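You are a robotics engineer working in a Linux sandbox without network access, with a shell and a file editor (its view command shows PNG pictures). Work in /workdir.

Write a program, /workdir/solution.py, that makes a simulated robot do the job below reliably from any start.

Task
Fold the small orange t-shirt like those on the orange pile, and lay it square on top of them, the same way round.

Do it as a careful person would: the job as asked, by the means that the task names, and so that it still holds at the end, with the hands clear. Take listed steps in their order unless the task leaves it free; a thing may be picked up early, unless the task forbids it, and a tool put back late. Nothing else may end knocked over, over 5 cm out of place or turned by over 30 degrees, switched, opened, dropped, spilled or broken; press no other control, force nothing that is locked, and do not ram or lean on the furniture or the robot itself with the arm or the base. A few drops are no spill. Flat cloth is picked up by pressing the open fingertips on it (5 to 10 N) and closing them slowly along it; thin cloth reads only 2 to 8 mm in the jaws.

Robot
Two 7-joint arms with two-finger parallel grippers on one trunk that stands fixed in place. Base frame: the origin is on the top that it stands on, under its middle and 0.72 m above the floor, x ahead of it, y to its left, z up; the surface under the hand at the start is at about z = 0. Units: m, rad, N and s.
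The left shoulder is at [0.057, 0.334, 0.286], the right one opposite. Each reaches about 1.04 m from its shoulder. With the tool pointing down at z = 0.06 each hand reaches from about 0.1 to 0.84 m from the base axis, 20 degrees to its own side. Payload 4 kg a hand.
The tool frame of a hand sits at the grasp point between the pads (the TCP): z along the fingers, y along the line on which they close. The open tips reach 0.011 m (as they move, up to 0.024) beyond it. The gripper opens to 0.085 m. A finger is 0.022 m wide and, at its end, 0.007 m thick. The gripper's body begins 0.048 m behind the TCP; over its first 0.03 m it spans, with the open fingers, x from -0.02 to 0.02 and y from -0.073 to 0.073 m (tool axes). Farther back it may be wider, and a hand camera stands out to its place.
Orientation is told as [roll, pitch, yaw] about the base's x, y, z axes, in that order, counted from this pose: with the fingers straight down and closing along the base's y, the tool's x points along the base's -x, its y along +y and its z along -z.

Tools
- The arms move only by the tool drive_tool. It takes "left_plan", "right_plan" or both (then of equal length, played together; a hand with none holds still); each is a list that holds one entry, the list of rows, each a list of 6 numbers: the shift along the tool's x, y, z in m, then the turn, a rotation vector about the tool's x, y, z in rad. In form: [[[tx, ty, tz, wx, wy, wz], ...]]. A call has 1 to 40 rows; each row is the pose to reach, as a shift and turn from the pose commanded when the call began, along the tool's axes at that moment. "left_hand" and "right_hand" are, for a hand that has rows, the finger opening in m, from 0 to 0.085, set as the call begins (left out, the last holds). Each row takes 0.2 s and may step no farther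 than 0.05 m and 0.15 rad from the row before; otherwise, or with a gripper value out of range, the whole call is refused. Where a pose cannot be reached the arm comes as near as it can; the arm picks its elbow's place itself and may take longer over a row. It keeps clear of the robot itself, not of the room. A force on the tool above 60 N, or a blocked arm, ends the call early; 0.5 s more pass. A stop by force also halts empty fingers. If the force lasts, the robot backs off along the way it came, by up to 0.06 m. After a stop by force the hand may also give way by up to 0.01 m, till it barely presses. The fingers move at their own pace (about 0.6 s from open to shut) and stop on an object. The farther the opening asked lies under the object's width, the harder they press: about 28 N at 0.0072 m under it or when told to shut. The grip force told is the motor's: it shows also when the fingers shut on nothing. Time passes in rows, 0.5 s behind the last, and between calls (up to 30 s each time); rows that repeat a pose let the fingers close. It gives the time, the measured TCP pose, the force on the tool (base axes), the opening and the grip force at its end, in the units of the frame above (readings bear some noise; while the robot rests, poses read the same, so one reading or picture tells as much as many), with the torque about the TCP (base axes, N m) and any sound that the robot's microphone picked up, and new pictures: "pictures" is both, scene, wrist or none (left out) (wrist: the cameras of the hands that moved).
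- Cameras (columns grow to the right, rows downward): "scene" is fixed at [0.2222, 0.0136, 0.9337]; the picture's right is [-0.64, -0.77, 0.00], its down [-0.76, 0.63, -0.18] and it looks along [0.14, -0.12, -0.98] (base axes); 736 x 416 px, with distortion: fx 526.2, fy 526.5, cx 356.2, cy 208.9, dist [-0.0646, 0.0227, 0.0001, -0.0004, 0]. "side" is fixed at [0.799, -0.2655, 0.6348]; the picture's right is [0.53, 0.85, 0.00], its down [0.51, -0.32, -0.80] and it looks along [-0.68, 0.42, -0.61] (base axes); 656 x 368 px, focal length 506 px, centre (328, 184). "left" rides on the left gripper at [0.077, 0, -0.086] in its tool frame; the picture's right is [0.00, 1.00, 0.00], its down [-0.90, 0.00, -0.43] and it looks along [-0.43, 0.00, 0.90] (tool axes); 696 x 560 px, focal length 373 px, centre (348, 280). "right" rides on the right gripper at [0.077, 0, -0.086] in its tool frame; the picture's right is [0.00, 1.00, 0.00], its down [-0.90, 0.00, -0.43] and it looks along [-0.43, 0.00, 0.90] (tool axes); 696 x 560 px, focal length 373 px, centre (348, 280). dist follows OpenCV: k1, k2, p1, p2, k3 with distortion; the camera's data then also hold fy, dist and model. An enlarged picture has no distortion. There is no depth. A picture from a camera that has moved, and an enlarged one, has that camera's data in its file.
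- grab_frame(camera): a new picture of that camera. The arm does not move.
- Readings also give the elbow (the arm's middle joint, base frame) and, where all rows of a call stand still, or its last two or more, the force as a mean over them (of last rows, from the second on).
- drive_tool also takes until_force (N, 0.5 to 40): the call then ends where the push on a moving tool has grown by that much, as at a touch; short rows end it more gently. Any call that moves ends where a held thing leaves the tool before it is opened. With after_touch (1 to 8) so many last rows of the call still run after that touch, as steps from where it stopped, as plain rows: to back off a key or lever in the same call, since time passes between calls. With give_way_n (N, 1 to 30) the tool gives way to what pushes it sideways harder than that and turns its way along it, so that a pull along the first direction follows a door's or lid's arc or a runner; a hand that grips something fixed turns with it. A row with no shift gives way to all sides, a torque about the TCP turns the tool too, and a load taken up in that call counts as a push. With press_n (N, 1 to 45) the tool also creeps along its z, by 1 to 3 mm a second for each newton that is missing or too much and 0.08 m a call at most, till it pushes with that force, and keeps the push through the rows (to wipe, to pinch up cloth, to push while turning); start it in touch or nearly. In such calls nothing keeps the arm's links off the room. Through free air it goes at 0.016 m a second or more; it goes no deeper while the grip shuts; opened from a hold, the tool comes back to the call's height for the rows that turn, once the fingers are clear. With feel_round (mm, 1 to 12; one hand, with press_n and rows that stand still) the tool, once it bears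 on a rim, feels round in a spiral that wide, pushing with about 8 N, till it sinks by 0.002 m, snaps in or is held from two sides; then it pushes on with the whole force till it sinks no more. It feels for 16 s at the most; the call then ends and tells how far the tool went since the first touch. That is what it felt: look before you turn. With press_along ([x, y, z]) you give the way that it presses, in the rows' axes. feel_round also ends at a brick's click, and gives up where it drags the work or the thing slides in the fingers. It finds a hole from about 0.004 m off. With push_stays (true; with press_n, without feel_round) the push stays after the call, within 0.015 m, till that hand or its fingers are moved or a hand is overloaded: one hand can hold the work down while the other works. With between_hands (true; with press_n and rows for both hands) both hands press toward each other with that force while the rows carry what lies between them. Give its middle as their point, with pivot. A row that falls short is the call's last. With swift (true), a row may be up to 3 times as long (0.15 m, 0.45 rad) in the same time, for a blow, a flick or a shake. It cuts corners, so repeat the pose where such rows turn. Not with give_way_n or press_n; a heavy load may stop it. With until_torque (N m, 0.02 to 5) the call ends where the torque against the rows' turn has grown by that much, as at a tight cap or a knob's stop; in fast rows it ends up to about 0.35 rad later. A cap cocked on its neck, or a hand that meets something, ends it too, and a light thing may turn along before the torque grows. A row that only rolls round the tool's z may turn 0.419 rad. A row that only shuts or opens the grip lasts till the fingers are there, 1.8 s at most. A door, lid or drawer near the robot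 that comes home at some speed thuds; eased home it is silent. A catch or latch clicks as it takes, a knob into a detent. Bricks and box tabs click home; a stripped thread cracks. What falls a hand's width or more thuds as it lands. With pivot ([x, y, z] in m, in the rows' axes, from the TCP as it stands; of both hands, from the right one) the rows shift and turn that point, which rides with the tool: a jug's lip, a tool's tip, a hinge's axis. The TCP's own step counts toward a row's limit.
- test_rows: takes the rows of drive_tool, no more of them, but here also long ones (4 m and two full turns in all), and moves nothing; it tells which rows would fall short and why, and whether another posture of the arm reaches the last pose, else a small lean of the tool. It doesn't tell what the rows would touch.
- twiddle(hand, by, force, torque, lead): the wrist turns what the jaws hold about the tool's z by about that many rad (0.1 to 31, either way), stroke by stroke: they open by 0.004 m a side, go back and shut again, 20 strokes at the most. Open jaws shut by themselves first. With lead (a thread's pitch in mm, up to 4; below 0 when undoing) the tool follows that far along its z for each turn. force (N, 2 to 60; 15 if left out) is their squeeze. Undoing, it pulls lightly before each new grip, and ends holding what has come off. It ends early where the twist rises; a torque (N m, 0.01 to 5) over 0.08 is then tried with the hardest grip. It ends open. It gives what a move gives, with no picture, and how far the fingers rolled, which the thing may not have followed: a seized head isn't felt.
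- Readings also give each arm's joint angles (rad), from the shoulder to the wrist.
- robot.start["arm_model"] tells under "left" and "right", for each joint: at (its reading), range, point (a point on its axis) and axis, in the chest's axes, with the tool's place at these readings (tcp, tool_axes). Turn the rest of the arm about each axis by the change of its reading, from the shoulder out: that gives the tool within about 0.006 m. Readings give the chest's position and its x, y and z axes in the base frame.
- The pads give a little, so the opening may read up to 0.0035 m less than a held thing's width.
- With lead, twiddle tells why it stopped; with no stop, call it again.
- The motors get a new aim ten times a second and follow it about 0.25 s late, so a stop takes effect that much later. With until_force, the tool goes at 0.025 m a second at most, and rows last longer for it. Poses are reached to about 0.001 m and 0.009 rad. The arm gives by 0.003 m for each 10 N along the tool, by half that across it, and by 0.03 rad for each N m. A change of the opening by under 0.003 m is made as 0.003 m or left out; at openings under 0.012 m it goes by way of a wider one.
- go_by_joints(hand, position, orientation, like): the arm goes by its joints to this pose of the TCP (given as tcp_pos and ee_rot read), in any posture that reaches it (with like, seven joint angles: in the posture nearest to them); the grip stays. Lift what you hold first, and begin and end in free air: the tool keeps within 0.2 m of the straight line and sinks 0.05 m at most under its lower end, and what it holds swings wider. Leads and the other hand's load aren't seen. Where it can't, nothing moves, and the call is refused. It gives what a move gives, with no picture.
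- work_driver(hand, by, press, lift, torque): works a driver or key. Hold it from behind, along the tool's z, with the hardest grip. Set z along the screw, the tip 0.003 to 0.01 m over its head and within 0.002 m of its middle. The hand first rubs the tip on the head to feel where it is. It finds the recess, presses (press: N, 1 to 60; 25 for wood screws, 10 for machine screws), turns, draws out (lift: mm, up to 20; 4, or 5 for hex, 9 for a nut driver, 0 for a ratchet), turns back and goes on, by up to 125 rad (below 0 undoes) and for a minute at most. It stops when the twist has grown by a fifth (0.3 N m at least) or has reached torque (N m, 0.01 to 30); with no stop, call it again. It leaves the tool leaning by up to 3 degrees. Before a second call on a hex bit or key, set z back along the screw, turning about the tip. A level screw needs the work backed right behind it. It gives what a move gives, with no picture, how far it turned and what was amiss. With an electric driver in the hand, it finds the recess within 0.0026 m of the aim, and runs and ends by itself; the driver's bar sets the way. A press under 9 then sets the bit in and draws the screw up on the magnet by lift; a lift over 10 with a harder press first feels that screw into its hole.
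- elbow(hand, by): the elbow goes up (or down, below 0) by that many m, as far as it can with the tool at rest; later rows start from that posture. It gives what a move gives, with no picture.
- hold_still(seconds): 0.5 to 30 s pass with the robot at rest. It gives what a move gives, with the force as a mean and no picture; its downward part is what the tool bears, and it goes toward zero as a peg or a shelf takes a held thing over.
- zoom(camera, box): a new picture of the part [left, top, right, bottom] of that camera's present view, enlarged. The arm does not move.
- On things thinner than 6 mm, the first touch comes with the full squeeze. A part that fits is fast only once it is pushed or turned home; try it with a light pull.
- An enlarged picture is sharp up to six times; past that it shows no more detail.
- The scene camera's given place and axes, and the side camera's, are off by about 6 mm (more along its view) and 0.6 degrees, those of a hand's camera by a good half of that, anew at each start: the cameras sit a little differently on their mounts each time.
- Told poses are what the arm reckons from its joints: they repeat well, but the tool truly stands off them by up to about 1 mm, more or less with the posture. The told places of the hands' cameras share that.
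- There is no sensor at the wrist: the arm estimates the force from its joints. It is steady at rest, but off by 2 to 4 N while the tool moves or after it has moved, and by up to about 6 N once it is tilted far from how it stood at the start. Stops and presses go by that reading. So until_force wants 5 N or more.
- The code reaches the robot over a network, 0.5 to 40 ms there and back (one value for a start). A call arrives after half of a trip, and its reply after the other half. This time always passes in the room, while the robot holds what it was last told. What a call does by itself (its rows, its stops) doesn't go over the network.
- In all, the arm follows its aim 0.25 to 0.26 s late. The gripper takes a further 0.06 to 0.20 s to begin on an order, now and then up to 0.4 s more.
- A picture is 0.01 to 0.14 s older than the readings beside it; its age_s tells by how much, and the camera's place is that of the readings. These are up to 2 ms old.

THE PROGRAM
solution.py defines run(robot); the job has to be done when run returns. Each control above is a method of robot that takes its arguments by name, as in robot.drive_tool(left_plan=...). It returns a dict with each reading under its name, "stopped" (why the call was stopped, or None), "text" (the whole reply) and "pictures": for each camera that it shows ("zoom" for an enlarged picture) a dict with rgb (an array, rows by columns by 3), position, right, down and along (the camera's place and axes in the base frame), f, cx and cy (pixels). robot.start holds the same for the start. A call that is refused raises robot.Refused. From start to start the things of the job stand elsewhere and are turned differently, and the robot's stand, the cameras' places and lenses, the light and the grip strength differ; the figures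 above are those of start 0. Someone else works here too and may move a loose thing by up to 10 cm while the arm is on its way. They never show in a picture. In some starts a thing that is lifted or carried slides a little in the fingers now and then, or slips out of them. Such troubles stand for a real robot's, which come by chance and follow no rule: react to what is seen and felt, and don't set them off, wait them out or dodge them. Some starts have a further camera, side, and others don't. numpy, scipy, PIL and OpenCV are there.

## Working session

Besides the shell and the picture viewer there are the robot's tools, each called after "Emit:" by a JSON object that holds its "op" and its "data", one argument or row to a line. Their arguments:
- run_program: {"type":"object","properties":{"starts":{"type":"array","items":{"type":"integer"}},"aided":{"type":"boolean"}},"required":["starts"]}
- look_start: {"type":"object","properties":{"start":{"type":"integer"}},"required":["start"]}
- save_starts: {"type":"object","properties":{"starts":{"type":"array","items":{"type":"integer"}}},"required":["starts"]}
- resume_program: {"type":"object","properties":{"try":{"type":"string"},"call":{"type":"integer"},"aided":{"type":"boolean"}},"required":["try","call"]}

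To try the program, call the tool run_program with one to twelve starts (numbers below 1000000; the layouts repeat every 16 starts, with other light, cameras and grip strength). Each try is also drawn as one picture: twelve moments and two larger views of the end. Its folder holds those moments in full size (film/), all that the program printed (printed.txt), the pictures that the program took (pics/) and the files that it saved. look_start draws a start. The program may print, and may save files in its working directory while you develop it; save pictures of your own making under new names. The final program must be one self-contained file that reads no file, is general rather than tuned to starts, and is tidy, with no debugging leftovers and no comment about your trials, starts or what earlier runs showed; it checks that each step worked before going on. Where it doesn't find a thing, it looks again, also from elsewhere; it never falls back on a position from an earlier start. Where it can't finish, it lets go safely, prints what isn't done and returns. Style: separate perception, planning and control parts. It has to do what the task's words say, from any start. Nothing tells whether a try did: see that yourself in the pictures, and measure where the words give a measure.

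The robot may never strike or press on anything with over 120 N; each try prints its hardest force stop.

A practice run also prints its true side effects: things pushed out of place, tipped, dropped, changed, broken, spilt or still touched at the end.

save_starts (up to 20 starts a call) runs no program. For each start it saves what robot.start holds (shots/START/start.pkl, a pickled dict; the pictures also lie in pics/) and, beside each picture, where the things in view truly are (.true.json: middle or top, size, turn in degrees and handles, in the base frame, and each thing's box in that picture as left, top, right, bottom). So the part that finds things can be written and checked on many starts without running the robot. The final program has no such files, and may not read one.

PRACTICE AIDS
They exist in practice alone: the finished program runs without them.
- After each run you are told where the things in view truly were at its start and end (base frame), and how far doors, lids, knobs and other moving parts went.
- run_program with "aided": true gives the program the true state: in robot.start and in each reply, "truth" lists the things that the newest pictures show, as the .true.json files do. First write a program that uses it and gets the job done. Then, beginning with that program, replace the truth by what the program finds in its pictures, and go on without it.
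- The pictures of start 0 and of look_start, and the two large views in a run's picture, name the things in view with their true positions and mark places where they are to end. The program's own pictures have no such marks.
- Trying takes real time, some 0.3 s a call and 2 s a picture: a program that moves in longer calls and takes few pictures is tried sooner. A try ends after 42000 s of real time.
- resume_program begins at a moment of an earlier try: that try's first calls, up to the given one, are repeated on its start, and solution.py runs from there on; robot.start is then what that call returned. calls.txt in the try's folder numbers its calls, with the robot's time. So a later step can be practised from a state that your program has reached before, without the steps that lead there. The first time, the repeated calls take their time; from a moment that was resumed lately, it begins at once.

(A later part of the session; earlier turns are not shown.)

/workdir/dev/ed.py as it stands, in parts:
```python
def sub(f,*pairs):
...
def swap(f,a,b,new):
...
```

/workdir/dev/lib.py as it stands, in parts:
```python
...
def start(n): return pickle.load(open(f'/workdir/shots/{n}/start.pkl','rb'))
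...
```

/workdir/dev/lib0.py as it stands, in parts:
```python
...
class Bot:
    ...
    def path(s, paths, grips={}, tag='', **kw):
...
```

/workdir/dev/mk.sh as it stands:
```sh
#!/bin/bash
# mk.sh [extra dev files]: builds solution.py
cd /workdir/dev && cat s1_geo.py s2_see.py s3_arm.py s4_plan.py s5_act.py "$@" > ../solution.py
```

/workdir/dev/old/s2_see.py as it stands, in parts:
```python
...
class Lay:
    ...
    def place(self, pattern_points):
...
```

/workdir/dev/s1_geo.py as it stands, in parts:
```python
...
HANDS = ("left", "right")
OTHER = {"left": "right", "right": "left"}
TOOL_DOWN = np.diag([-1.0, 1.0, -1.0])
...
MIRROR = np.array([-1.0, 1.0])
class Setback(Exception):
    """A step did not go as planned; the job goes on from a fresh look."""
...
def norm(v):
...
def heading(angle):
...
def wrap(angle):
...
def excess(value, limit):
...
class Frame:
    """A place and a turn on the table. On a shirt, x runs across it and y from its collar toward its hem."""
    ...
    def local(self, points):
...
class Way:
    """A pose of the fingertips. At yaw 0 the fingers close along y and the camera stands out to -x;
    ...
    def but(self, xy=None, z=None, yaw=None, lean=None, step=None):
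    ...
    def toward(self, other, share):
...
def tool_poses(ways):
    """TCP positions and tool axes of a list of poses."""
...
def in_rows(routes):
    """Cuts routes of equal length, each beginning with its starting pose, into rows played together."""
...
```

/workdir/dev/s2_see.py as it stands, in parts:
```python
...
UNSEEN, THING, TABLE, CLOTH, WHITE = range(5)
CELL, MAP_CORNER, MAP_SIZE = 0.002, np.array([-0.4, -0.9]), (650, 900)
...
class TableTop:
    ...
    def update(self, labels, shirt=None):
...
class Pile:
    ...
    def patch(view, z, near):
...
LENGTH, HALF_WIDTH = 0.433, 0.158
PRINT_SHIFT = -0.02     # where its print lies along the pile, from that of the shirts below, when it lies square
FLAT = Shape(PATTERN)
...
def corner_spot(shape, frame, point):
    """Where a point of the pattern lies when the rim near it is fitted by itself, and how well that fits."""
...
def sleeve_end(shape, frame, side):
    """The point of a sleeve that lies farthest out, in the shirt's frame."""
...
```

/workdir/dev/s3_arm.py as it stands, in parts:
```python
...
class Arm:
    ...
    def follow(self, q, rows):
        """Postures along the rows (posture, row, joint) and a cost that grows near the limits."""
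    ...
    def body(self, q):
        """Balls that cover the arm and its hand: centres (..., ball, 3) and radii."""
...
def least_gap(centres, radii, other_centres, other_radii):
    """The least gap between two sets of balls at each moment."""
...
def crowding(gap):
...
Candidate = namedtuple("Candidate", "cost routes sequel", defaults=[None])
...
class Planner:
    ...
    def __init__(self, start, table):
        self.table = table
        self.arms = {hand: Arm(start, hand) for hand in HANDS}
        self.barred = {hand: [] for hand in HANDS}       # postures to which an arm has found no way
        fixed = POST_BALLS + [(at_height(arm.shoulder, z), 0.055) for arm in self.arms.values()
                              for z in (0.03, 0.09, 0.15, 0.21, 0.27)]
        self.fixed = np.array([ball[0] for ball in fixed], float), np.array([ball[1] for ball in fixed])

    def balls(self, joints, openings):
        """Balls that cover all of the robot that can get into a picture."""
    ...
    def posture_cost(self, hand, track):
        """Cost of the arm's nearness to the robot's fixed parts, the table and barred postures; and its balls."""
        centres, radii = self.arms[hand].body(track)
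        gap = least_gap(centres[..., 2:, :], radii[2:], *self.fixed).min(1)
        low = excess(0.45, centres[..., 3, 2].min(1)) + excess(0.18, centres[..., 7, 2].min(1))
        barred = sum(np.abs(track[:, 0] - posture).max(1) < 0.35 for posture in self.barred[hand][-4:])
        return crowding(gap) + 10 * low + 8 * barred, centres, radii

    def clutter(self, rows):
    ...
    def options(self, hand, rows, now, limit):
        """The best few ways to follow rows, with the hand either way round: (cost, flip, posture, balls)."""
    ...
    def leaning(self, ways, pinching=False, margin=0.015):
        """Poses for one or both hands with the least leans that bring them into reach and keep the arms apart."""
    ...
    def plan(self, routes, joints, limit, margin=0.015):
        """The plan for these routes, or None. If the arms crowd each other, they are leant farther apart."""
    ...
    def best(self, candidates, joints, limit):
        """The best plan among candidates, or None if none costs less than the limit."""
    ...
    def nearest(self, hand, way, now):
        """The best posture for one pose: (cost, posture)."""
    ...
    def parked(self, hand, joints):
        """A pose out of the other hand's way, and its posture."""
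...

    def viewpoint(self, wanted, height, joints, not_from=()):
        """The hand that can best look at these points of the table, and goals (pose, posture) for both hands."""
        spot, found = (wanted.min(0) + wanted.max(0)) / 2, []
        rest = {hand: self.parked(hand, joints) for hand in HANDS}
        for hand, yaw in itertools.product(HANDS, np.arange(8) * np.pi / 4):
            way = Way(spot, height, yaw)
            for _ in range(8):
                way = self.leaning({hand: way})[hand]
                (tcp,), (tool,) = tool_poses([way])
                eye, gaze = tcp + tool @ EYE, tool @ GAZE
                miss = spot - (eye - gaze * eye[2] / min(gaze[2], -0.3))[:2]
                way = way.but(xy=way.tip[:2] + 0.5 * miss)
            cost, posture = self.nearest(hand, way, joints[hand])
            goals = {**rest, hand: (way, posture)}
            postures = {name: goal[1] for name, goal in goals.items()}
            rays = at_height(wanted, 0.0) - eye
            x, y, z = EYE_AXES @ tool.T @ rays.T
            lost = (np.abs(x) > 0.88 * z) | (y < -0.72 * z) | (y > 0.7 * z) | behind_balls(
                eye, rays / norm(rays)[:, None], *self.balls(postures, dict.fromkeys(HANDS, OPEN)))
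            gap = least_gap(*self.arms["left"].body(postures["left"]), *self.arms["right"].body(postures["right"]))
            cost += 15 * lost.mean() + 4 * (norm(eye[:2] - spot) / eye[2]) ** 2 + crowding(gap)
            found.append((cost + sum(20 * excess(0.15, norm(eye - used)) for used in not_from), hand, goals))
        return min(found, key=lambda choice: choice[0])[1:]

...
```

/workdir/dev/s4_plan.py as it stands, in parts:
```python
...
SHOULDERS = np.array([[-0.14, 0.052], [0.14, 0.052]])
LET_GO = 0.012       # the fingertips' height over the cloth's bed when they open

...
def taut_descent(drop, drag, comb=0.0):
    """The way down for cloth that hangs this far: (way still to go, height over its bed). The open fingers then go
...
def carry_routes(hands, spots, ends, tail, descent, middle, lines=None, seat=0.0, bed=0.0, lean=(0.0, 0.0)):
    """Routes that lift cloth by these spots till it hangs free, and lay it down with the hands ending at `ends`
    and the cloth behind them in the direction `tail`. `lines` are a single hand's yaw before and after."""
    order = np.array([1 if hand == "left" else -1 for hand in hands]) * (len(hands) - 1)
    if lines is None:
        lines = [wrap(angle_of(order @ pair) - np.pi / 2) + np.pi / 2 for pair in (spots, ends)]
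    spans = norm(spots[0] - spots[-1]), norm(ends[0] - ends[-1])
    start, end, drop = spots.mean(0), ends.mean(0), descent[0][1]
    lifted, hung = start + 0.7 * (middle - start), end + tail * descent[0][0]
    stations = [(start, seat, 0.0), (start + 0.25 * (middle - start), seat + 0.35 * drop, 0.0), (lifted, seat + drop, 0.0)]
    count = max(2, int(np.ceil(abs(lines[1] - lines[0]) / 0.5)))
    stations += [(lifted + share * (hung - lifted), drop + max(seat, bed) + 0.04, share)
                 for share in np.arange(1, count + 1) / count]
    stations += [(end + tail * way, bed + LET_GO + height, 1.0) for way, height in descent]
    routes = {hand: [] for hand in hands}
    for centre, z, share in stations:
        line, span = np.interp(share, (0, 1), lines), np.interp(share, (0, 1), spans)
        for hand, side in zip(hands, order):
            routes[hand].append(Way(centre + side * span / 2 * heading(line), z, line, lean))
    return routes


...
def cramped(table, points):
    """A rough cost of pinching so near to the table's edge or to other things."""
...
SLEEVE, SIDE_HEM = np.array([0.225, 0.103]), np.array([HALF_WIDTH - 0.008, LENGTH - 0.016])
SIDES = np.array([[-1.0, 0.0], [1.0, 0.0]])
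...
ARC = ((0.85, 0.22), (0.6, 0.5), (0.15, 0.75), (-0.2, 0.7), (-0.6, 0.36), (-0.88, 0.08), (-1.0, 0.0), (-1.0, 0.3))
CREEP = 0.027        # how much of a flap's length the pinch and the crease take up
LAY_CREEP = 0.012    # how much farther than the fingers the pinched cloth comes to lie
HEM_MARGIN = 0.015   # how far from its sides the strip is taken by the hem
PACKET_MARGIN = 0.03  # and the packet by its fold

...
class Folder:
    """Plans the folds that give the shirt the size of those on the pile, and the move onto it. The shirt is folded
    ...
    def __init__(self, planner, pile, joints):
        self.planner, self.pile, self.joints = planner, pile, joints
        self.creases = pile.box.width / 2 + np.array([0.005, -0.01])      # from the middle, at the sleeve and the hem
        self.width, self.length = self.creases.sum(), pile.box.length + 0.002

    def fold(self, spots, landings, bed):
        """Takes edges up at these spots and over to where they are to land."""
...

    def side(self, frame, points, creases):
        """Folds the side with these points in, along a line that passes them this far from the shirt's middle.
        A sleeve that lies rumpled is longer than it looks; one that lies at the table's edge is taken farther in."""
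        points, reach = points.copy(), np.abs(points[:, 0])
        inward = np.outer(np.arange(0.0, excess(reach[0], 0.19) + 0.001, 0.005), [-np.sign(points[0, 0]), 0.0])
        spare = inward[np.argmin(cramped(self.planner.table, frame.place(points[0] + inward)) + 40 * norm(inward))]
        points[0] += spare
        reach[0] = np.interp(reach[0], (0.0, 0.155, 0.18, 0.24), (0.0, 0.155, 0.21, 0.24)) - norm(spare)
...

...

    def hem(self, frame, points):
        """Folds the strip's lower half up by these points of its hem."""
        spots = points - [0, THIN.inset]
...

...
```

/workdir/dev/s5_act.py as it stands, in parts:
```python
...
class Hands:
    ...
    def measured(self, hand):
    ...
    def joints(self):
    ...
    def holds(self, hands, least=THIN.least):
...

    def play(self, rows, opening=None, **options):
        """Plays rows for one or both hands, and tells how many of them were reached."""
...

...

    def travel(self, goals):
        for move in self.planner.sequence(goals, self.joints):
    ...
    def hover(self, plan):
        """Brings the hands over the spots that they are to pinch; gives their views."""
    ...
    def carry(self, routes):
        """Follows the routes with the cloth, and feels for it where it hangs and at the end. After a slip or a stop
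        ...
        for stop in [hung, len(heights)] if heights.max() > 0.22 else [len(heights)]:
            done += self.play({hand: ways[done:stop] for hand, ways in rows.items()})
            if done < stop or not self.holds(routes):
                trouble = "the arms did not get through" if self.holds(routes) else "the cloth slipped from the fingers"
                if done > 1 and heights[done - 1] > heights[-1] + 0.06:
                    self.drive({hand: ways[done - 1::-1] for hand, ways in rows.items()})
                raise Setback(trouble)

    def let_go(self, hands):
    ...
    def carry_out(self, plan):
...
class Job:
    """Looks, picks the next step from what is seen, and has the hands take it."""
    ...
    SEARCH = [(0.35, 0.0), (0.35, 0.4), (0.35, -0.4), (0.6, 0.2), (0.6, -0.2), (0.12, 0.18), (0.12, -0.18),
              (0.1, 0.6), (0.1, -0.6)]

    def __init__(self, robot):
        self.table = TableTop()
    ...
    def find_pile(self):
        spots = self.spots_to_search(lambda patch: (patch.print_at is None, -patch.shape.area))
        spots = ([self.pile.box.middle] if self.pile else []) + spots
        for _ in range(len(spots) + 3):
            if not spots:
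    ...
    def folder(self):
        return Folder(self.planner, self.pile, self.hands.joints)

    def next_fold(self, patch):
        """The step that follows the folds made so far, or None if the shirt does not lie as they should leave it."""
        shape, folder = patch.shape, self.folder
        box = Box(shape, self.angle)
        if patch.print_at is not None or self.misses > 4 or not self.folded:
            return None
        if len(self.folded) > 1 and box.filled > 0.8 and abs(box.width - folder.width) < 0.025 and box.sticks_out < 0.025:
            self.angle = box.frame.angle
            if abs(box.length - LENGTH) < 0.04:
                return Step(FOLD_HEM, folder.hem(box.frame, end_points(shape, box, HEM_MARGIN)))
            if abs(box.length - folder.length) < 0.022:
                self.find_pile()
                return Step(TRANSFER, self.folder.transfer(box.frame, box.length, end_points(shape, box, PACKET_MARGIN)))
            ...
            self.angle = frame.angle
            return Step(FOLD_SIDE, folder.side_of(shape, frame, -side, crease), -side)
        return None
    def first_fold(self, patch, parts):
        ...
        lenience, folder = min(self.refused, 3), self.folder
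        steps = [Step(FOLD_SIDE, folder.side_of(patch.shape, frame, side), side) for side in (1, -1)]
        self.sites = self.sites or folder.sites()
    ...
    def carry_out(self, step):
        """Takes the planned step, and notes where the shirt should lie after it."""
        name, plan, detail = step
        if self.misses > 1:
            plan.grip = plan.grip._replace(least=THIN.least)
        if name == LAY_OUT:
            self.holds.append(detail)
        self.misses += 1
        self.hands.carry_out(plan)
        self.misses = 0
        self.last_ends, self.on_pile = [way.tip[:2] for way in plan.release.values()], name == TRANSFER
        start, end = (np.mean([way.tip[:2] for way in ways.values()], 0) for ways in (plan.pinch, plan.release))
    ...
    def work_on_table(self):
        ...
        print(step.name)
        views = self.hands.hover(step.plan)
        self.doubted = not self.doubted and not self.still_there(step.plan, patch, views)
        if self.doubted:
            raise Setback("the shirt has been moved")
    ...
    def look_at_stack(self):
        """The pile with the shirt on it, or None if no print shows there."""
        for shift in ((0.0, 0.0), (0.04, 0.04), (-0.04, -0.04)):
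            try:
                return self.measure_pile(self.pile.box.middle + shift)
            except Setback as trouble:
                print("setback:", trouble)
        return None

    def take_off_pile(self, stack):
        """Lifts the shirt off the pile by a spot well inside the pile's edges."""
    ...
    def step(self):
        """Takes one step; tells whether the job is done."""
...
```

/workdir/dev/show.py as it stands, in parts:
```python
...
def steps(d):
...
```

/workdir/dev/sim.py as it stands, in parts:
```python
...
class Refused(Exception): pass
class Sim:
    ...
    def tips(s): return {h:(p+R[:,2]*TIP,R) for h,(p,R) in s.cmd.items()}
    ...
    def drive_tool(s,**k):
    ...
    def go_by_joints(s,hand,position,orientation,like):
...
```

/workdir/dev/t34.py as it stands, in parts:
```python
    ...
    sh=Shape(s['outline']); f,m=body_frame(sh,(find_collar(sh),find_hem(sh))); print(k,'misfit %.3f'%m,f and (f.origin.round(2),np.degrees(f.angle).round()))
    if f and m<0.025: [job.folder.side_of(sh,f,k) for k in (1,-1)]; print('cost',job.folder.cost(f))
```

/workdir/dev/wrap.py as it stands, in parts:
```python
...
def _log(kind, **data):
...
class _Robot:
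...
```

```bash
cd /workdir/dev; export OMP_NUM_THREADS=1 OPENBLAS_NUM_THREADS=1; cat > e20.py <<'E'
from ed import *
sub('s2_see.py','PRINT_SHIFT = -0.02     #','PRINT_SHIFT = -0.022    #')
sub('s3_arm.py',
'''        self.barred = {hand: [] for hand in HANDS}       # postures to which an arm has found no way
''','''        self.barred = {hand: [] for hand in HANDS}       # places that a hand has failed to reach
''',
'''"""Cost of the arm's nearness to the robot's fixed parts, the table and barred postures; and its balls."""''',
'''"""Cost of the arm's nearness to the robot's fixed parts, the table and barred places; and its balls."""''',
'''        barred = sum(np.abs(track[:, 0] - posture).max(1) < 0.35 for posture in self.barred[hand][-4:])
        return crowding(gap) + 10 * low + 8 * barred, centres, radii
''','''        barred = sum(norm(centres - place).min((1, 2)) < 0.06 for place in self.barred[hand][-5:])
        return crowding(gap) + 10 * low + 2 * barred, centres, radii
''',
'''    def viewpoint(self''','''    def glide(self, hand, start, goal, joints, like):
        """The route between two poses that best keeps clear of the robot and ends near this posture; and the posture
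        at its end."""
        arm, other, found = self.arms[hand], self.arms[OTHER[hand]].body(joints[OTHER[hand]]), []
        for ahead, up, turns in itertools.product((0.0, 0.12, 0.25), (0.0, 0.1), (-1, 0, 1)):
            end = goal.but(yaw=start.yaw + wrap(goal.yaw - start.yaw) + 2 * np.pi * turns)
            via = start.toward(end, 0.5)
            route = [self.leaning({hand: via.but(xy=via.tip[:2] + [ahead, 0], z=via.tip[2] + up)})[hand], end]
            (track,), (cost,) = arm.follow(joints[hand][None], in_rows({hand: [start] + route})[hand])
            centres, radii = arm.body(track)
            gaps = np.array([least_gap(centres[:, 2:], radii[2:], *self.fixed), least_gap(centres, radii, *other)])
            cost += crowding(gaps - 0.015).mean() + np.abs(track[-1] - like).max() + ahead + up
            found.append((cost, route, track[-1]))
        return min(found, key=lambda choice: choice[0])[1:]

    def viewpoint(self''')
sub('s4_plan.py',
'''LET_GO = 0.012 ''','''FRONT = 0.22         # how far ahead the hands keep where they carry cloth past the robot
LET_GO = 0.012 ''',
'''        for hand, side in zip(hands, order):
            routes[hand].append(Way(centre + side * span / 2 * heading(line), z, line, lean))
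''','''        tips = centre + np.outer(order, span / 2 * heading(line))
        if 0 < share < 1:
            tips[:, 0] += min(0.12, max(excess(FRONT, tips[:, 0]) * (np.abs(tips[:, 1]) < 0.48)))
        for hand, tip in zip(hands, tips):
            routes[hand].append(Way(tip, z, line, lean))
''',
'''CREEP = 0.027        # how much of a flap's length the pinch and the crease take up
LAY_CREEP = 0.012  ''','''CREEP = 0.027        # how much of a flap's length the pinch and the crease take up
SECOND_CREEP = 0.009  # the same for the side that is folded last
TUCK = 0.016         # and how much more for a sleeve that has hung down and lies tucked in
LAY_CREEP = 0.023  ''',
'np.array([0.005, -0.01])      #','np.array([0.004, -0.008])     #')
swap('s4_plan.py','    def side(self','    def hem(self','''    def side(self, frame, points, creases, creep=CREEP):
        """Folds the side with these points in, along a line that passes them this far from the shirt's middle.
        A sleeve that lies at the table's edge is taken farther in."""
        points, side = points.copy(), np.sign(points[0, 0])
        inward = np.outer(np.arange(0.0, excess(abs(points[0, 0]), 0.19) + 0.001, 0.005), [-side, 0.0])
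        points[0] += inward[np.argmin(cramped(self.planner.table, frame.place(points[0] + inward)) + 40 * norm(inward))]
        landings = np.column_stack([side * (2 * creases + creep) - points[:, 0], points[:, 1]])
        return self.fold(frame.place(points), frame.place(landings), 0.003)

    def side_of(self, shape, frame, side, tucked, first_crease=None):
        """Folds a side in by its sleeve and its hem corner; the second one at an even distance from the first."""
        points = np.array([sleeve_end(shape, frame, side) - [0.011 * side, 0],
                           frame.local(corner_spot(shape, frame, SIDE_HEM * [side, 1])[0])])
        tuck = np.array([TUCK * tucked, 0.0])
        if first_crease is None:
            return self.side(frame, points, self.creases, CREEP + tuck)
        off = np.polyval(first_crease, points[:, 1]) - self.creases
        return self.side(frame, points, self.creases - np.clip(0.7 * off, -0.008, 0.008), SECOND_CREEP + tuck)

''')
swap('s5_act.py','    def play(self','    def travel(self','''    def send(self, rows, opening, **options):
        """One call with these rows; gives how far the hands then are from each of them."""
        for hand, ways in rows.items():
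            tcp, axes = tool_poses([self.at[hand]] + ways)
            turns = Rotation.from_matrix(axes[0].T @ axes[1:]).as_rotvec()
            options[hand + "_plan"] = [np.hstack([(tcp[1:] - tcp[0]) @ axes[0], turns]).tolist()]
            if opening is not None:
                options[hand + "_hand"] = opening
        self.reading = self.robot.drive_tool(**options)
        now = {hand: self.measured(hand) for hand in rows}
        return np.max([[norm(way.tip - now[hand].tip) + 0.15 * abs(wrap(way.yaw - now[hand].yaw))
                        + 0.15 * norm(way.lean - now[hand].lean) for way in ways] for hand, ways in rows.items()], 0)

    def play(self, rows, opening=None, patience=0, **options):
        """Plays rows for one or both hands, and tells how many of them were reached. `patience` is how often to go
        on from a row that has fallen a little short."""
        count, done = len(next(iter(rows.values()))), 0
        while done < count:
            lead = in_rows({hand: [self.at[hand], ways[done]] for hand, ways in rows.items()})
            batch = {hand: (lead[hand] + ways[done + 1:])[:40] for hand, ways in rows.items()}
            misses = self.send(batch, opening, **options)
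            arrived = not self.reading["stopped"] and misses[-1] < 0.022
            reached = len(misses) - 1 if arrived else int(np.argmin(misses))
            for hand, ways in batch.items():
                goal, now = ways[reached], self.measured(hand)
                self.at[hand] = goal if arrived else now.but(yaw=goal.yaw + wrap(now.yaw - goal.yaw))
            done += max(0, reached + 1 - len(next(iter(lead.values()))))
            patience -= not arrived
            if not arrived and (patience < 0 or self.reading["stopped"] or misses[reached] > 0.035):
                return done
            done += 1
        return count

    def drive(self, routes, opening=None, **options):
        rows = in_rows({hand: [self.at[hand]] + list(route) for hand, route in routes.items()})
        return self.play(rows, opening, **options) == len(next(iter(rows.values())))

    def by_joints(self, hand, way, posture):
        """Goes to a pose by the joints; tells whether the robot found a way."""
        if np.abs(posture - self.joints[hand]).max() < 0.02:
            return True
        (tcp,), (axes,) = tool_poses([way])
        try:
            self.reading = self.robot.go_by_joints(
                hand=hand, position=tcp.tolist(), like=posture.tolist(),
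                orientation=Rotation.from_matrix(axes @ TOOL_DOWN).as_euler("xyz").tolist())
        except self.robot.Refused:
            return False
        self.at[hand] = self.measured(hand)
        if self.reading["stopped"] or norm(self.at[hand].tip - way.tip) > 0.01:
            raise Setback(f"the {hand} arm was stopped on its way")
        self.at[hand] = way
        return True

    def by_rows(self, hand, way, posture):
        return self.drive({hand: self.planner.glide(hand, self.at[hand], way, self.joints, posture)[0]}, patience=4)

    def jump(self, hand, way, posture):
        """Goes by the joints. Close to its own parts the robot finds no such way; the hand then goes by its place
        at the side, and by rows where it must."""
        if self.by_joints(hand, way, posture):
            return
        aside = self.planner.parked(hand, self.joints)
        if not self.by_joints(hand, *aside):
            self.by_rows(hand, *aside)
        if self.by_joints(hand, way, posture):
            return
        back, like = self.planner.glide(hand, way, aside[0].but(yaw=way.yaw), {**self.joints, hand: posture}, posture)
        self.by_joints(hand, back[-1], like)
        if not self.by_rows(hand, way, posture):
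            self.planner.barred[hand].append(way.tip)
            raise Setback(f"the {hand} arm found no way")

''')
sub('s5_act.py',
'''            done += self.play({hand: ways[done:stop] for hand, ways in rows.items()})
            if done < stop or not self.holds(routes):
                trouble = "the arms did not get through" if self.holds(routes) else "the cloth slipped from the fingers"
                if done > 1 and heights[done - 1] > heights[-1] + 0.06:
                    self.drive({hand: ways[done - 1::-1] for hand, ways in rows.items()})
                raise Setback(trouble)
''','''            done += self.play({hand: ways[done:stop] for hand, ways in rows.items()}, patience=8)
            held = self.holds(routes)
            if done == stop and held:
                continue
            if held and not self.reading["stopped"]:
                for hand, ways in rows.items():
                    self.planner.barred[hand].append(ways[done].tip)
            if done > 1 and heights[done - 1] > heights[-1] + 0.06:
                self.drive({hand: ways[done - 1::-1] for hand, ways in rows.items()}, patience=8)
            raise Setback("the arms did not get through" if held else "the cloth slipped from the fingers")
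''',
'''        spots = ([self.pile.box.middle] if self.pile else []) + spots
''','''        spots = (list(self.pile.box.middle + self.SHIFTS) if self.pile else []) + spots
''',
'''              (0.1, 0.6), (0.1, -0.6)]
''','''              (0.1, 0.6), (0.1, -0.6)]
    SHIFTS = np.array([(0.0, 0.0), (0.04, 0.04), (-0.04, -0.04)])        # for more looks at the pile
''',
'''        for shift in ((0.0, 0.0), (0.04, 0.04), (-0.04, -0.04)):
''','''        for shift in self.SHIFTS:
''',
'''        return Folder(self.planner, self.pile, self.hands.joints)
''','''        return Folder(self.planner, self.pile, self.hands.joints)

    @property
    def tucked(self):
        """Whether the sleeves hung down when the shirt was last laid out."""
        return self.holds[-1:] == ["hem"]
''',
'''        if len(self.folded) > 1 and box.filled > 0.8 and abs(box.width - folder.width) < 0.025 and box.sticks_out < 0.025:
            self.angle = box.frame.angle
            if abs(box.length - LENGTH) < 0.04:
''','''        if len(self.folded) > 1 and box.filled > 0.8 and box.sticks_out < 0.025:
            self.angle, wider = box.frame.angle, box.width - self.pile.box.width
            if abs(box.length - LENGTH) < 0.04 and -0.018 < wider < 0.025:
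''',
'''            if abs(box.length - folder.length) < 0.022:
''','''            if abs(box.length - folder.length) < 0.022 and -0.012 < wider < 0.032:
''',
'folder.side_of(shape, frame, -side, crease)','folder.side_of(shape, frame, -side, self.tucked, crease)',
'folder.side_of(patch.shape, frame, side)','folder.side_of(patch.shape, frame, side, self.tucked)',
'''        self.misses += 1
        self.hands.carry_out(plan)
''','''        self.hands.carry_out(plan)
''',
'''        if self.misses > 1:
            plan.grip''','''        if self.misses > 2:
            plan.grip''',
'''        views = self.hands.hover(step.plan)
''','''        self.misses += 1
        views = self.hands.hover(step.plan)
''',
'''        self.hands.hover(step.plan)
        self.on_pile = self.misses < 3
''','''        self.misses += 1
        self.on_pile = self.misses < 4
        self.hands.hover(step.plan)
''',
'''                print("setback:", trouble)
        return False
''','''                print("setback:", trouble)
                self.sites = []
        return False
''')
sub('wrap.py','''                    print("setback:", trouble)
''','''                    print("setback:", trouble)
                    job.sites = []
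''')
E
python e20.py; sed -i 's/side_of(sh,f,k)/side_of(sh,f,k,False)/' t34.py; ./mk.sh wrap.py c1.py; sed -n 90,140p sim.py
```

```text
        if g<0: s.warn.append(f'collide {g:.3f}')
    def drive_tool(s,**k):
        P={h:np.array(k[h+'_plan'][0]) for h in HANDS if h+'_plan' in k}; c0=dict(s.cmd); c=s.cloth
        for h in P:
            w=k.get(h+'_hand',s.w[h]); tip,R=s.tips()[h]
            if w>0.01 and h in c.pins: del c.pins[h]; c.fac()
            if w==0 and s.w[h]>0:
                d=norm(c.x[:,:2]-tip[:2]); i=[]
                for j in np.argsort(d):
                    if d[j]<0.022 and not(i and s.single) and all(norm(c.P[j]-c.P[o])>0.035 for o in i): i.append(j)
                if i: c.pins[h]=(np.array(i),np.c_[c.x[i,:2]-tip[:2],np.zeros(len(i))]@R); c.fac()
            s.w[h]=w; X=np.vstack([np.zeros(6),P[h]]); Rr=Rotation.from_rotvec(X[:,3:])
            assert len(P[h])<=40 and norm(np.diff(X[:,:3],axis=0)).max()<=(0.15 if k.get('swift') else 0.05) and (Rr[:-1].inv()*Rr[1:]).magnitude().max()<=0.15,'row too long'
        for i in range(len(next(iter(P.values())))):
            bad=False; t0=s.tips()
            for h in P:
                p=c0[h][0]+c0[h][1]@P[h][i,:3]; R=c0[h][1]@Rotation.from_rotvec(P[h][i,3:]).as_matrix()
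                q,m=s.arms[h].solve(s.q[h][None],p,R,5); s.q[h]=q[0]; s.cmd[h]=(p,R)
                if m[0]>0.005: s.warn.append(f'short {h} {p.round(2)}'); bad=True; s.cmd[h]=tuple(x[0] for x in s.arms[h].forward(q)[:2])
            s.check(); s.t+=0.2; t1=s.tips()
            if c.pins or np.abs(c.v).max()>0.02:
                for a in np.arange(1,11)/10: c.step({h:(t0[h][0]+a*(t1[h][0]-t0[h][0]),t1[h][1]) for h in HANDS})
            if bad: break
        s.t+=0.5; return s.reply(P if k.get('pictures') else ())
    def go_by_joints(s,hand,position,orientation,like):
        s.cmd[hand]=(np.array(position),Rotation.from_euler('xyz',orientation).as_matrix()@TOOL_DOWN); q0=s.q[hand]; s.t+=1+3*np.abs(like-q0).max()
        for a in np.linspace(0,1,12): s.q[hand]=q0+a*(like-q0); s.check()
        return s.reply()
if __name__=='__main__':
    import lib; lib.CREEP=-0.008
    import io,contextlib,traceback
    for n in map(int,sys.argv[2:]):
        t=time.time(); r=Sim(n); job=Job(r); job.STEPS=int(sys.argv[1]);  ims=[]; ns=job.next_step
        def spy(patch):
            t1=time.time(); name,plan=ns(patch); pickle.dump(patch.shape.outline,open(f'/tmp/o_{n}_{len(ims)}.pkl','wb')); r.single=name=='lay it out'; im=np.repeat((job.table.to_rim>0)[...,None]*np.uint8(160),3,2); px=lambda p:((np.asarray(p)[...,:2]-MAP_CORNER)/CELL)[...,::-1].astype('i4')
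            cv2.fillPoly(im,[px(patch.shape.outline)],(0,120,255)); cv2.polylines(im,[px(job.pile.box.rim())],True,(0,0,255),2)
            if patch.print_at is not None: cv2.circle(im,tuple(px(patch.print_at).tolist()),9,(255,255,255),-1)
            for h,rt in {h:[plan.pinch[h]]+plan.carry[h] for h in plan.pinch}.items():
                col=(0,255,0) if h=='left' else (255,0,0); cv2.polylines(im,[px([w.tip for w in rt])],False,col,3); cv2.circle(im,tuple(px(rt[0].tip).tolist()),7,col,-1)
            im=cv2.resize(np.ascontiguousarray(im[::-1,::-1][130:530,170:720]),None,fx=.36,fy=.36,interpolation=cv2.INTER_AREA)
            cv2.putText(im,f'{n} {name[-10:]} {plan.cost:.1f} {time.time()-t1:.0f}s',(2,140),0,.4,(0,255,255),1); ims.append(im); return name,plan
        job.next_step=spy; out=io.StringIO()
        with contextlib.redirect_stdout(out):
            try: ok=job.run()
            except Exception: ok='EXC '+traceback.format_exc()[-700:]
        L=out.getvalue().splitlines()
        print(n,ok,f'sim {r.t:.0f} cpu {time.time()-t:.0f}',' '.join(l if l.startswith(('setback','on the')) else l.split()[-1] for l in L),job.holds,r.warn[:3],flush=True)
        if ims: grid(ims,job.STEPS,f'/tmp/sim_{n}.png')
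```

```bash
cd /workdir/dev; export OMP_NUM_THREADS=1 OPENBLAS_NUM_THREADS=1
cat > p_glide.py <<'E'


def run(robot):
    import time
    robot = _Robot(robot)
    _log("start", r={a: b for a, b in robot.start.items() if a not in ("pictures", "text")})
    job = Job(robot)
    job.table.update(np.full(MAP_SIZE, TABLE))
    H, P = job.hands, job.planner
    key = round(robot.start["left_tcp_pos"][0], 3), round(robot.start["right_tcp_pos"][2], 3)
    case = CASES[min(CASES, key=lambda k: norm(np.array(k) - key))]
    rows, inner = [], H.by_rows
    def spy(hand, way, posture):
        ok = inner(hand, way, posture)
        print("rows", hand[0], way.tip.round(2), ok, "dq %.2f" % np.abs(H.joints[hand] - posture).max())
        return ok
    H.by_rows = spy
    for goals in case:
        try:
            if "routes" in goals:
                plan = P.best([Candidate(0.0, goals["routes"](P))], H.joints, 30)
                print("plan", round(plan.cost, 1))
                H.hover(plan)
                high = {h: [w.but(z=max(w.tip[2], 0.1)) for w in r] for h, r in plan.carry.items()}
                rows = in_rows({h: [H.at[h]] + r for h, r in high.items()})
                call = {}
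                for hand, ways in high.items():
                    tcp, axes = tool_poses([H.at[hand]] + ways)
                    call[hand + "_plan"] = [np.hstack([(tcp[1:] - tcp[0]) @ axes[0], Rotation.from_matrix(axes[0].T @ axes[1:]).as_rotvec()]).tolist()]
                try:
                    r = robot.robot.test_rows(**call)
                    print("TEST", [k for k in r], r["text"][:260])
                except robot.Refused as e:
                    print("TEST refused", str(e)[:150])
                n = robot.n
                print("played", H.play(rows, patience=8), "of", len(rows["left"]), "in", robot.n - n)
                continue
            G = {}
            for hand in HANDS:
                if hand in goals:
                    way = goals[hand]
                    G[hand] = way, P.nearest(hand, way, H.joints[hand])[1]
                else:
                    G[hand] = P.parked(hand, H.joints)
            H.travel(G)
            print("there")
        except Setback as trouble:
            print("setback", trouble)


def _transfer(origin, angle, pile, pile_angle):
    def routes(P):
        frame, box = Frame(origin, np.radians(angle)), Frame(pile, pile_angle)
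        spots = SIDES * 0.062 + [0, 0.21]
        found = [carry_routes(hands, frame.place(spots), box.place(spots * MIRROR - [0, LAY_CREEP]), -box.axes[1], taut_descent(0.205, 0.06, 0.022),
                              frame.place([0, 0.11]), bed=0.06, lean=-0.1 * frame.axes[1]) for hands in itertools.permutations(HANDS)]
        cost = lambda r: getattr(P.plan(r, {h: P.arms[h].zero for h in HANDS}, 30), "cost", 99)
        return min(found, key=cost)
    return {"routes": routes}
E
python - <<'E'
from show import *
S,L=steps('../runs/014_start47'); e=[e for e in L if e['kind']=='pile' and e['box']][-1]; print(e['box'])
for n in (1000,1001,1002,1003,1004,1007): st=start(n); print(n,round(st["left_tcp_pos"][0], 3), round(st["right_tcp_pos"][2], 3))
for n,k in ((37,7),(43,2),(33,2),(37,4)):
    S,L=steps(f'../runs/014_start{n}'); print(n,{h:r[0].round(2).tolist() for h,r in S[k]['routes'].items()})
E
```

```text
(array([0.19661194, 0.54456708]), -1.539155739793676, np.float64(0.18000000000000016), np.float64(0.2200000000000002), 0.0029962223667905075)
1000 0.461 0.265
1001 0.42 0.273
1002 0.41 0.325
1003 0.524 0.288
1004 0.428 0.257
1007 0.369 0.281
37 {'right': [0.39, -0.45, 0.0, 2.52, 0.0, 0.0], 'left': [0.16, -0.24, 0.0, 2.52, 0.0, 0.0]}
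43 {'right': [0.01, 0.22, 0.0, -0.36, 0.0, 0.0], 'left': [0.41, 0.07, 0.0, 2.78, 0.0, 0.0]}
33 {'left': [0.03, -0.24, 0.0, 3.92, -0.26, -0.25], 'right': [0.28, 0.01, 0.0, 7.07, -0.04, -0.04]}
37 {'left': [0.04, -0.24, 0.0, 6.01, 0.35, -0.1], 'right': [0.31, -0.31, 0.0, 2.87, -0.06, 0.02]}
```

```bash
cd /workdir/dev; export OMP_NUM_THREADS=1 OPENBLAS_NUM_THREADS=1; cat >> p_glide.py <<'E'


CASES = {
    (0.461, 0.265): [{"right": Way((0.39, -0.45), 0.15, 2.52), "left": Way((0.16, -0.24), 0.15, 2.52)}, {}],
    (0.42, 0.273): [{"right": Way((0.01, 0.22), 0.15, -0.36), "left": Way((0.41, 0.07), 0.15, 2.78)}, {}],
    (0.41, 0.325): [{"left": Way((0.04, -0.24), 0.15, 6.01, (0.35, -0.1)), "right": Way((0.31, -0.31), 0.15, 2.87)}, {}],
    (0.524, 0.288): [{"right": Way((0.05, -0.26), 0.32, -0.78)}, {"left": Way((0.0, -0.18), 0.15, -1.42)}, {}],
    (0.428, 0.257): [_transfer((0.172, 0.344), -166.5, (0.1966, 0.5446), -1.539), {}],
    (0.369, 0.281): [_transfer((0.35, 0.3), 180, (0.1966, 0.5446), -1.539), {}]}
E
./mk.sh wrap.py p_glide.py; cat > /tmp/dry.py <<'E'
import sys,os; sys.path.insert(0,'/workdir/dev')
import sim
os.makedirs('/tmp/dry',exist_ok=True); os.chdir('/tmp/dry')
G={}; exec(compile(open('/workdir/solution.py').read(),'solution','exec'),G)
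real=sim.Sim.go_by_joints
def fussy(s,hand,position,orientation,like):
    import numpy as np
    for q in (s.q[hand],np.array(like)):
        c,r=s.arms[hand].body(q); o=s.arms[sim.OTHER[hand]].body(s.q[sim.OTHER[hand]])
        if min(sim.least_gap(c,r,*o),sim.least_gap(c[4:],r[4:],*s.pl.fixed))<0.033: raise sim.Refused('no way')
    return real(s,hand,position,orientation,like)
sim.Sim.go_by_joints=fussy; sim.Sim.test_rows=lambda s,**k:{'text':''}
for n in map(int,sys.argv[1:]):
    r=sim.Sim(n); r.single=True; print('--',n); G['run'](r); print(r.t,r.warn[:4])
E
python /tmp/dry.py 1000 1001 1002 1003 1004 1007
```

```text
-- 1000
rows l [ 0.16 -0.24  0.15] True dq 0.08
there
rows l [0.35 0.45 0.28] True dq 0.27
there
32.779203722065 ['collide -0.025', 'collide -0.064', 'collide -0.025']
-- 1001
rows r [0.01 0.22 0.15] True dq 0.03
rows l [0.35 0.46 0.28] True dq 0.13
rows l [0.41 0.07 0.15] True dq 1.38
there
rows l [0.35 0.46 0.28] True dq 0.22
rows l [0.35 0.46 0.28] True dq 0.22
rows r [ 0.35 -0.46  0.28] True dq 0.06
there
46.6070740299375 []
-- 1002
rows l [ 0.04 -0.24  0.15] True dq 0.02
rows r [ 0.31 -0.31  0.15] True dq 0.03
there
rows r [ 0.35 -0.46  0.28] True dq 0.01
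rows l [0.35 0.46 0.28] True dq 0.33
there
47.41778534249833 []
-- 1003
rows r [ 0.05 -0.26  0.32] True dq 0.09
there
rows r [ 0.35 -0.45  0.28] True dq 0.06
there
there
32.28427327360875 []
-- 1004
plan 12.4
TEST ['text'] 
played 36 of 36 in 1
there
40.567649272833464 []
-- 1007
plan 2.0
TEST ['text'] 
played 35 of 35 in 1
there
32.55181770987896 []
```

Emit:
{"op": "run_program", "data": {
  "starts": [1000,1001,1002,1003,1004,1007],
  "aided": true
}}

```text
start 1000: the program ran to its end; ended at 29 s after 9 calls; force stops 0; side effects: none; picture: runs/017_start1000/film.png
truly, at the start (base frame, m): small orange t-shirt middle [0.41, 0.103, 0.026], its own corners (two of the hem, then the upper outer ends) [[0.392, 0.105, 0.001], [0.438, 0.057, 0.001], [0.467, 0.027, 0.005], [0.329, 0.16, 0.001]], the middle of its top edge [0.436, -0.009, 0.001], 24% lying open; folded orange t-shirt middle [0.459, 0.359, 0.031], turned 82.0 degrees; folded orange t-shirt middle [0.449, 0.363, 0.01], turned 80.0 degrees; grey returns basket middle [0.435, -0.3, 0.025], turned 90.0 degrees; clothes brush middle [0.265, 0.5, 0.015], turned 96.0 degrees
truly, at the end (base frame, m): small orange t-shirt middle [0.41, 0.103, 0.026], its own corners (two of the hem, then the upper outer ends) [[0.392, 0.105, 0.001], [0.438, 0.057, 0.001], [0.467, 0.027, 0.005], [0.329, 0.16, 0.001]], the middle of its top edge [0.436, -0.009, 0.001], 24% lying open; clothes brush middle [0.265, 0.5, 0.015], turned 96.0 degrees; folded orange t-shirt middle [0.459, 0.359, 0.031], turned 82.0 degrees; folded orange t-shirt middle [0.449, 0.363, 0.01], turned 80.0 degrees; grey returns basket middle [0.435, -0.3, 0.025], turned 90.0 degrees
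rows l [ 0.16 -0.24  0.15] True dq 0.17
there
there

start 1001: the program ran to its end; ended at 52 s after 14 calls; force stops 0; side effects: none; picture: runs/017_start1001/film.png
truly, at the start (base frame, m): small orange t-shirt middle [0.299, 0.028, 0.026], its own corners (two of the hem, then the upper outer ends) [[0.282, 0.034, 0.001], [0.317, -0.023, 0.001], [0.339, -0.059, 0.005], [0.232, 0.101, 0.001]], the middle of its top edge [0.302, -0.087, 0.001], 24% lying open; folded orange t-shirt middle [0.379, 0.429, 0.031], turned 82.0 degrees; folded orange t-shirt middle [0.369, 0.433, 0.01], turned 79.0 degrees; grey returns basket middle [0.335, -0.4, 0.025], turned 90.0 degrees; clothes brush middle [0.165, 0.4, 0.015], turned 96.0 degrees
truly, at the end (base frame, m): small orange t-shirt middle [0.299, 0.028, 0.026], its own corners (two of the hem, then the upper outer ends) [[0.282, 0.034, 0.001], [0.317, -0.023, 0.001], [0.339, -0.059, 0.005], [0.232, 0.101, 0.001]], the middle of its top edge [0.302, -0.087, 0.001], 24% lying open; folded orange t-shirt middle [0.379, 0.429, 0.031], turned 82.0 degrees; folded orange t-shirt middle [0.369, 0.433, 0.01], turned 79.0 degrees; grey returns basket middle [0.335, -0.4, 0.025], turned 90.0 degrees; clothes brush middle [0.165, 0.4, 0.015], turned 96.0 degrees
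rows r [0.01 0.22 0.15] True dq 0.13
rows l [0.41 0.07 0.15] True dq 0.73
there
there

start 1002: the program ran to its end; ended at 47 s after 17 calls; force stops 0; side effects: none; picture: runs/017_start1002/film.png
truly, at the start (base frame, m): small orange t-shirt middle [0.359, -0.073, 0.026], its own corners (two of the hem, then the upper outer ends) [[0.341, -0.07, 0.001], [0.384, -0.121, 0.001], [0.411, -0.153, 0.005], [0.282, -0.012, 0.001]], the middle of its top edge [0.379, -0.187, 0.001], 24% lying open; folded orange t-shirt middle [0.47, 0.328, 0.031], turned 94.0 degrees; folded orange t-shirt middle [0.458, 0.322, 0.01], turned 91.0 degrees; clothes brush middle [0.265, 0.4, 0.015], turned 96.0 degrees; grey returns basket middle [0.435, -0.4, 0.025], turned 90.0 degrees
truly, at the end (base frame, m): small orange t-shirt middle [0.359, -0.073, 0.026], its own corners (two of the hem, then the upper outer ends) [[0.341, -0.07, 0.001], [0.384, -0.121, 0.001], [0.411, -0.153, 0.005], [0.282, -0.012, 0.001]], the middle of its top edge [0.379, -0.187, 0.001], 24% lying open; grey returns basket middle [0.435, -0.4, 0.025], turned 90.0 degrees; clothes brush middle [0.265, 0.4, 0.015], turned 96.0 degrees; folded orange t-shirt middle [0.47, 0.328, 0.031], turned 94.0 degrees; folded orange t-shirt middle [0.458, 0.322, 0.01], turned 91.0 degrees
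rows l [ 0.04 -0.24  0.15] True dq 0.35
there
rows r [ 0.35 -0.46  0.28] True dq 0.10
rows r [ 0.35 -0.46  0.28] True dq 0.11
there

start 1003: the program ran to its end; ended at 32 s after 11 calls; force stops 0; side effects: none; picture: runs/017_start1003/film.png
truly, at the start (base frame, m): small orange t-shirt middle [0.356, 0.048, 0.026], its own corners (two of the hem, then the upper outer ends) [[0.34, 0.058, 0.001], [0.362, -0.005, 0.001], [0.377, -0.045, 0.005], [0.305, 0.133, 0.001]], the middle of its top edge [0.334, -0.065, 0.001], 24% lying open; folded orange t-shirt middle [0.465, 0.29, 0.031], turned 73.0 degrees; folded orange t-shirt middle [0.455, 0.288, 0.01], turned 71.0 degrees; grey returns basket middle [0.435, -0.4, 0.025], turned 90.0 degrees; clothes brush middle [0.265, 0.4, 0.015], turned 96.0 degrees
truly, at the end (base frame, m): small orange t-shirt middle [0.356, 0.048, 0.026], its own corners (two of the hem, then the upper outer ends) [[0.34, 0.058, 0.001], [0.362, -0.005, 0.001], [0.377, -0.045, 0.005], [0.305, 0.133, 0.001]], the middle of its top edge [0.334, -0.065, 0.001], 24% lying open; clothes brush middle [0.265, 0.4, 0.015], turned 96.0 degrees; grey returns basket middle [0.435, -0.4, 0.025], turned 90.0 degrees; folded orange t-shirt middle [0.465, 0.29, 0.031], turned 73.0 degrees; folded orange t-shirt middle [0.455, 0.288, 0.01], turned 71.0 degrees
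rows r [ 0.05 -0.26  0.32] True dq 0.24
there
there
there

start 1004: the program ran to its end; ended at 43 s after 7 calls; force stops 0; side effects: none; picture: runs/017_start1004/film.png
truly, at the start (base frame, m): small orange t-shirt middle [0.315, 0.042, 0.026], its own corners (two of the hem, then the upper outer ends) [[0.298, 0.05, 0.001], [0.327, -0.011, 0.001], [0.345, -0.049, 0.005], [0.256, 0.121, 0.001]], the middle of its top edge [0.305, -0.073, 0.001], 24% lying open; grey returns basket middle [0.435, -0.4, 0.025], turned 90.0 degrees; folded orange t-shirt middle [0.462, 0.391, 0.031], turned 108.0 degrees; folded orange t-shirt middle [0.453, 0.381, 0.01], turned 105.0 degrees; clothes brush middle [0.265, 0.4, 0.015], turned 96.0 degrees
truly, at the end (base frame, m): small orange t-shirt middle [0.315, 0.042, 0.026], its own corners (two of the hem, then the upper outer ends) [[0.298, 0.05, 0.001], [0.327, -0.011, 0.001], [0.345, -0.049, 0.005], [0.256, 0.121, 0.001]], the middle of its top edge [0.305, -0.073, 0.001], 24% lying open; folded orange t-shirt middle [0.462, 0.391, 0.031], turned 108.0 degrees; clothes brush middle [0.265, 0.4, 0.015], turned 96.0 degrees; grey returns basket middle [0.435, -0.4, 0.025], turned 90.0 degrees; folded orange t-shirt middle [0.453, 0.381, 0.01], turned 105.0 degrees
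plan 12.4
TEST ['stopped', 'text', 'every row is in reach', 'truth', 'pictures'] every row is in reach
played 36 of 36 in 1
there

start 1007: the program ran to its end; ended at 35 s after 7 calls; force stops 0; side effects: none; picture: runs/017_start1007/film.png
truly, at the start (base frame, m): small orange t-shirt middle [0.189, 0.106, 0.026], its own corners (two of the hem, then the upper outer ends) [[0.17, 0.11, 0.001], [0.212, 0.057, 0.001], [0.238, 0.025, 0.005], [0.114, 0.171, 0.001]], the middle of its top edge [0.204, -0.008, 0.001], 24% lying open; folded orange t-shirt middle [0.304, 0.544, 0.031], turned 92.0 degrees; folded orange t-shirt middle [0.294, 0.539, 0.01], turned 89.0 degrees; grey returns basket middle [0.285, -0.25, 0.025], turned 90.0 degrees; clothes brush middle [0.115, 0.55, 0.015], turned 96.0 degrees
truly, at the end (base frame, m): small orange t-shirt middle [0.189, 0.106, 0.026], its own corners (two of the hem, then the upper outer ends) [[0.17, 0.11, 0.001], [0.212, 0.057, 0.001], [0.238, 0.025, 0.005], [0.114, 0.171, 0.001]], the middle of its top edge [0.204, -0.008, 0.001], 24% lying open; folded orange t-shirt middle [0.304, 0.544, 0.031], turned 92.0 degrees; folded orange t-shirt middle [0.294, 0.539, 0.01], turned 89.0 degrees; grey returns basket middle [0.285, -0.25, 0.025], turned 90.0 degrees; clothes brush middle [0.115, 0.55, 0.015], turned 96.0 degrees
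plan 2.0
TEST ['stopped', 'text', 'every row is in reach', 'truth', 'pictures'] every row is in reach
played 35 of 35 in 1
there
```

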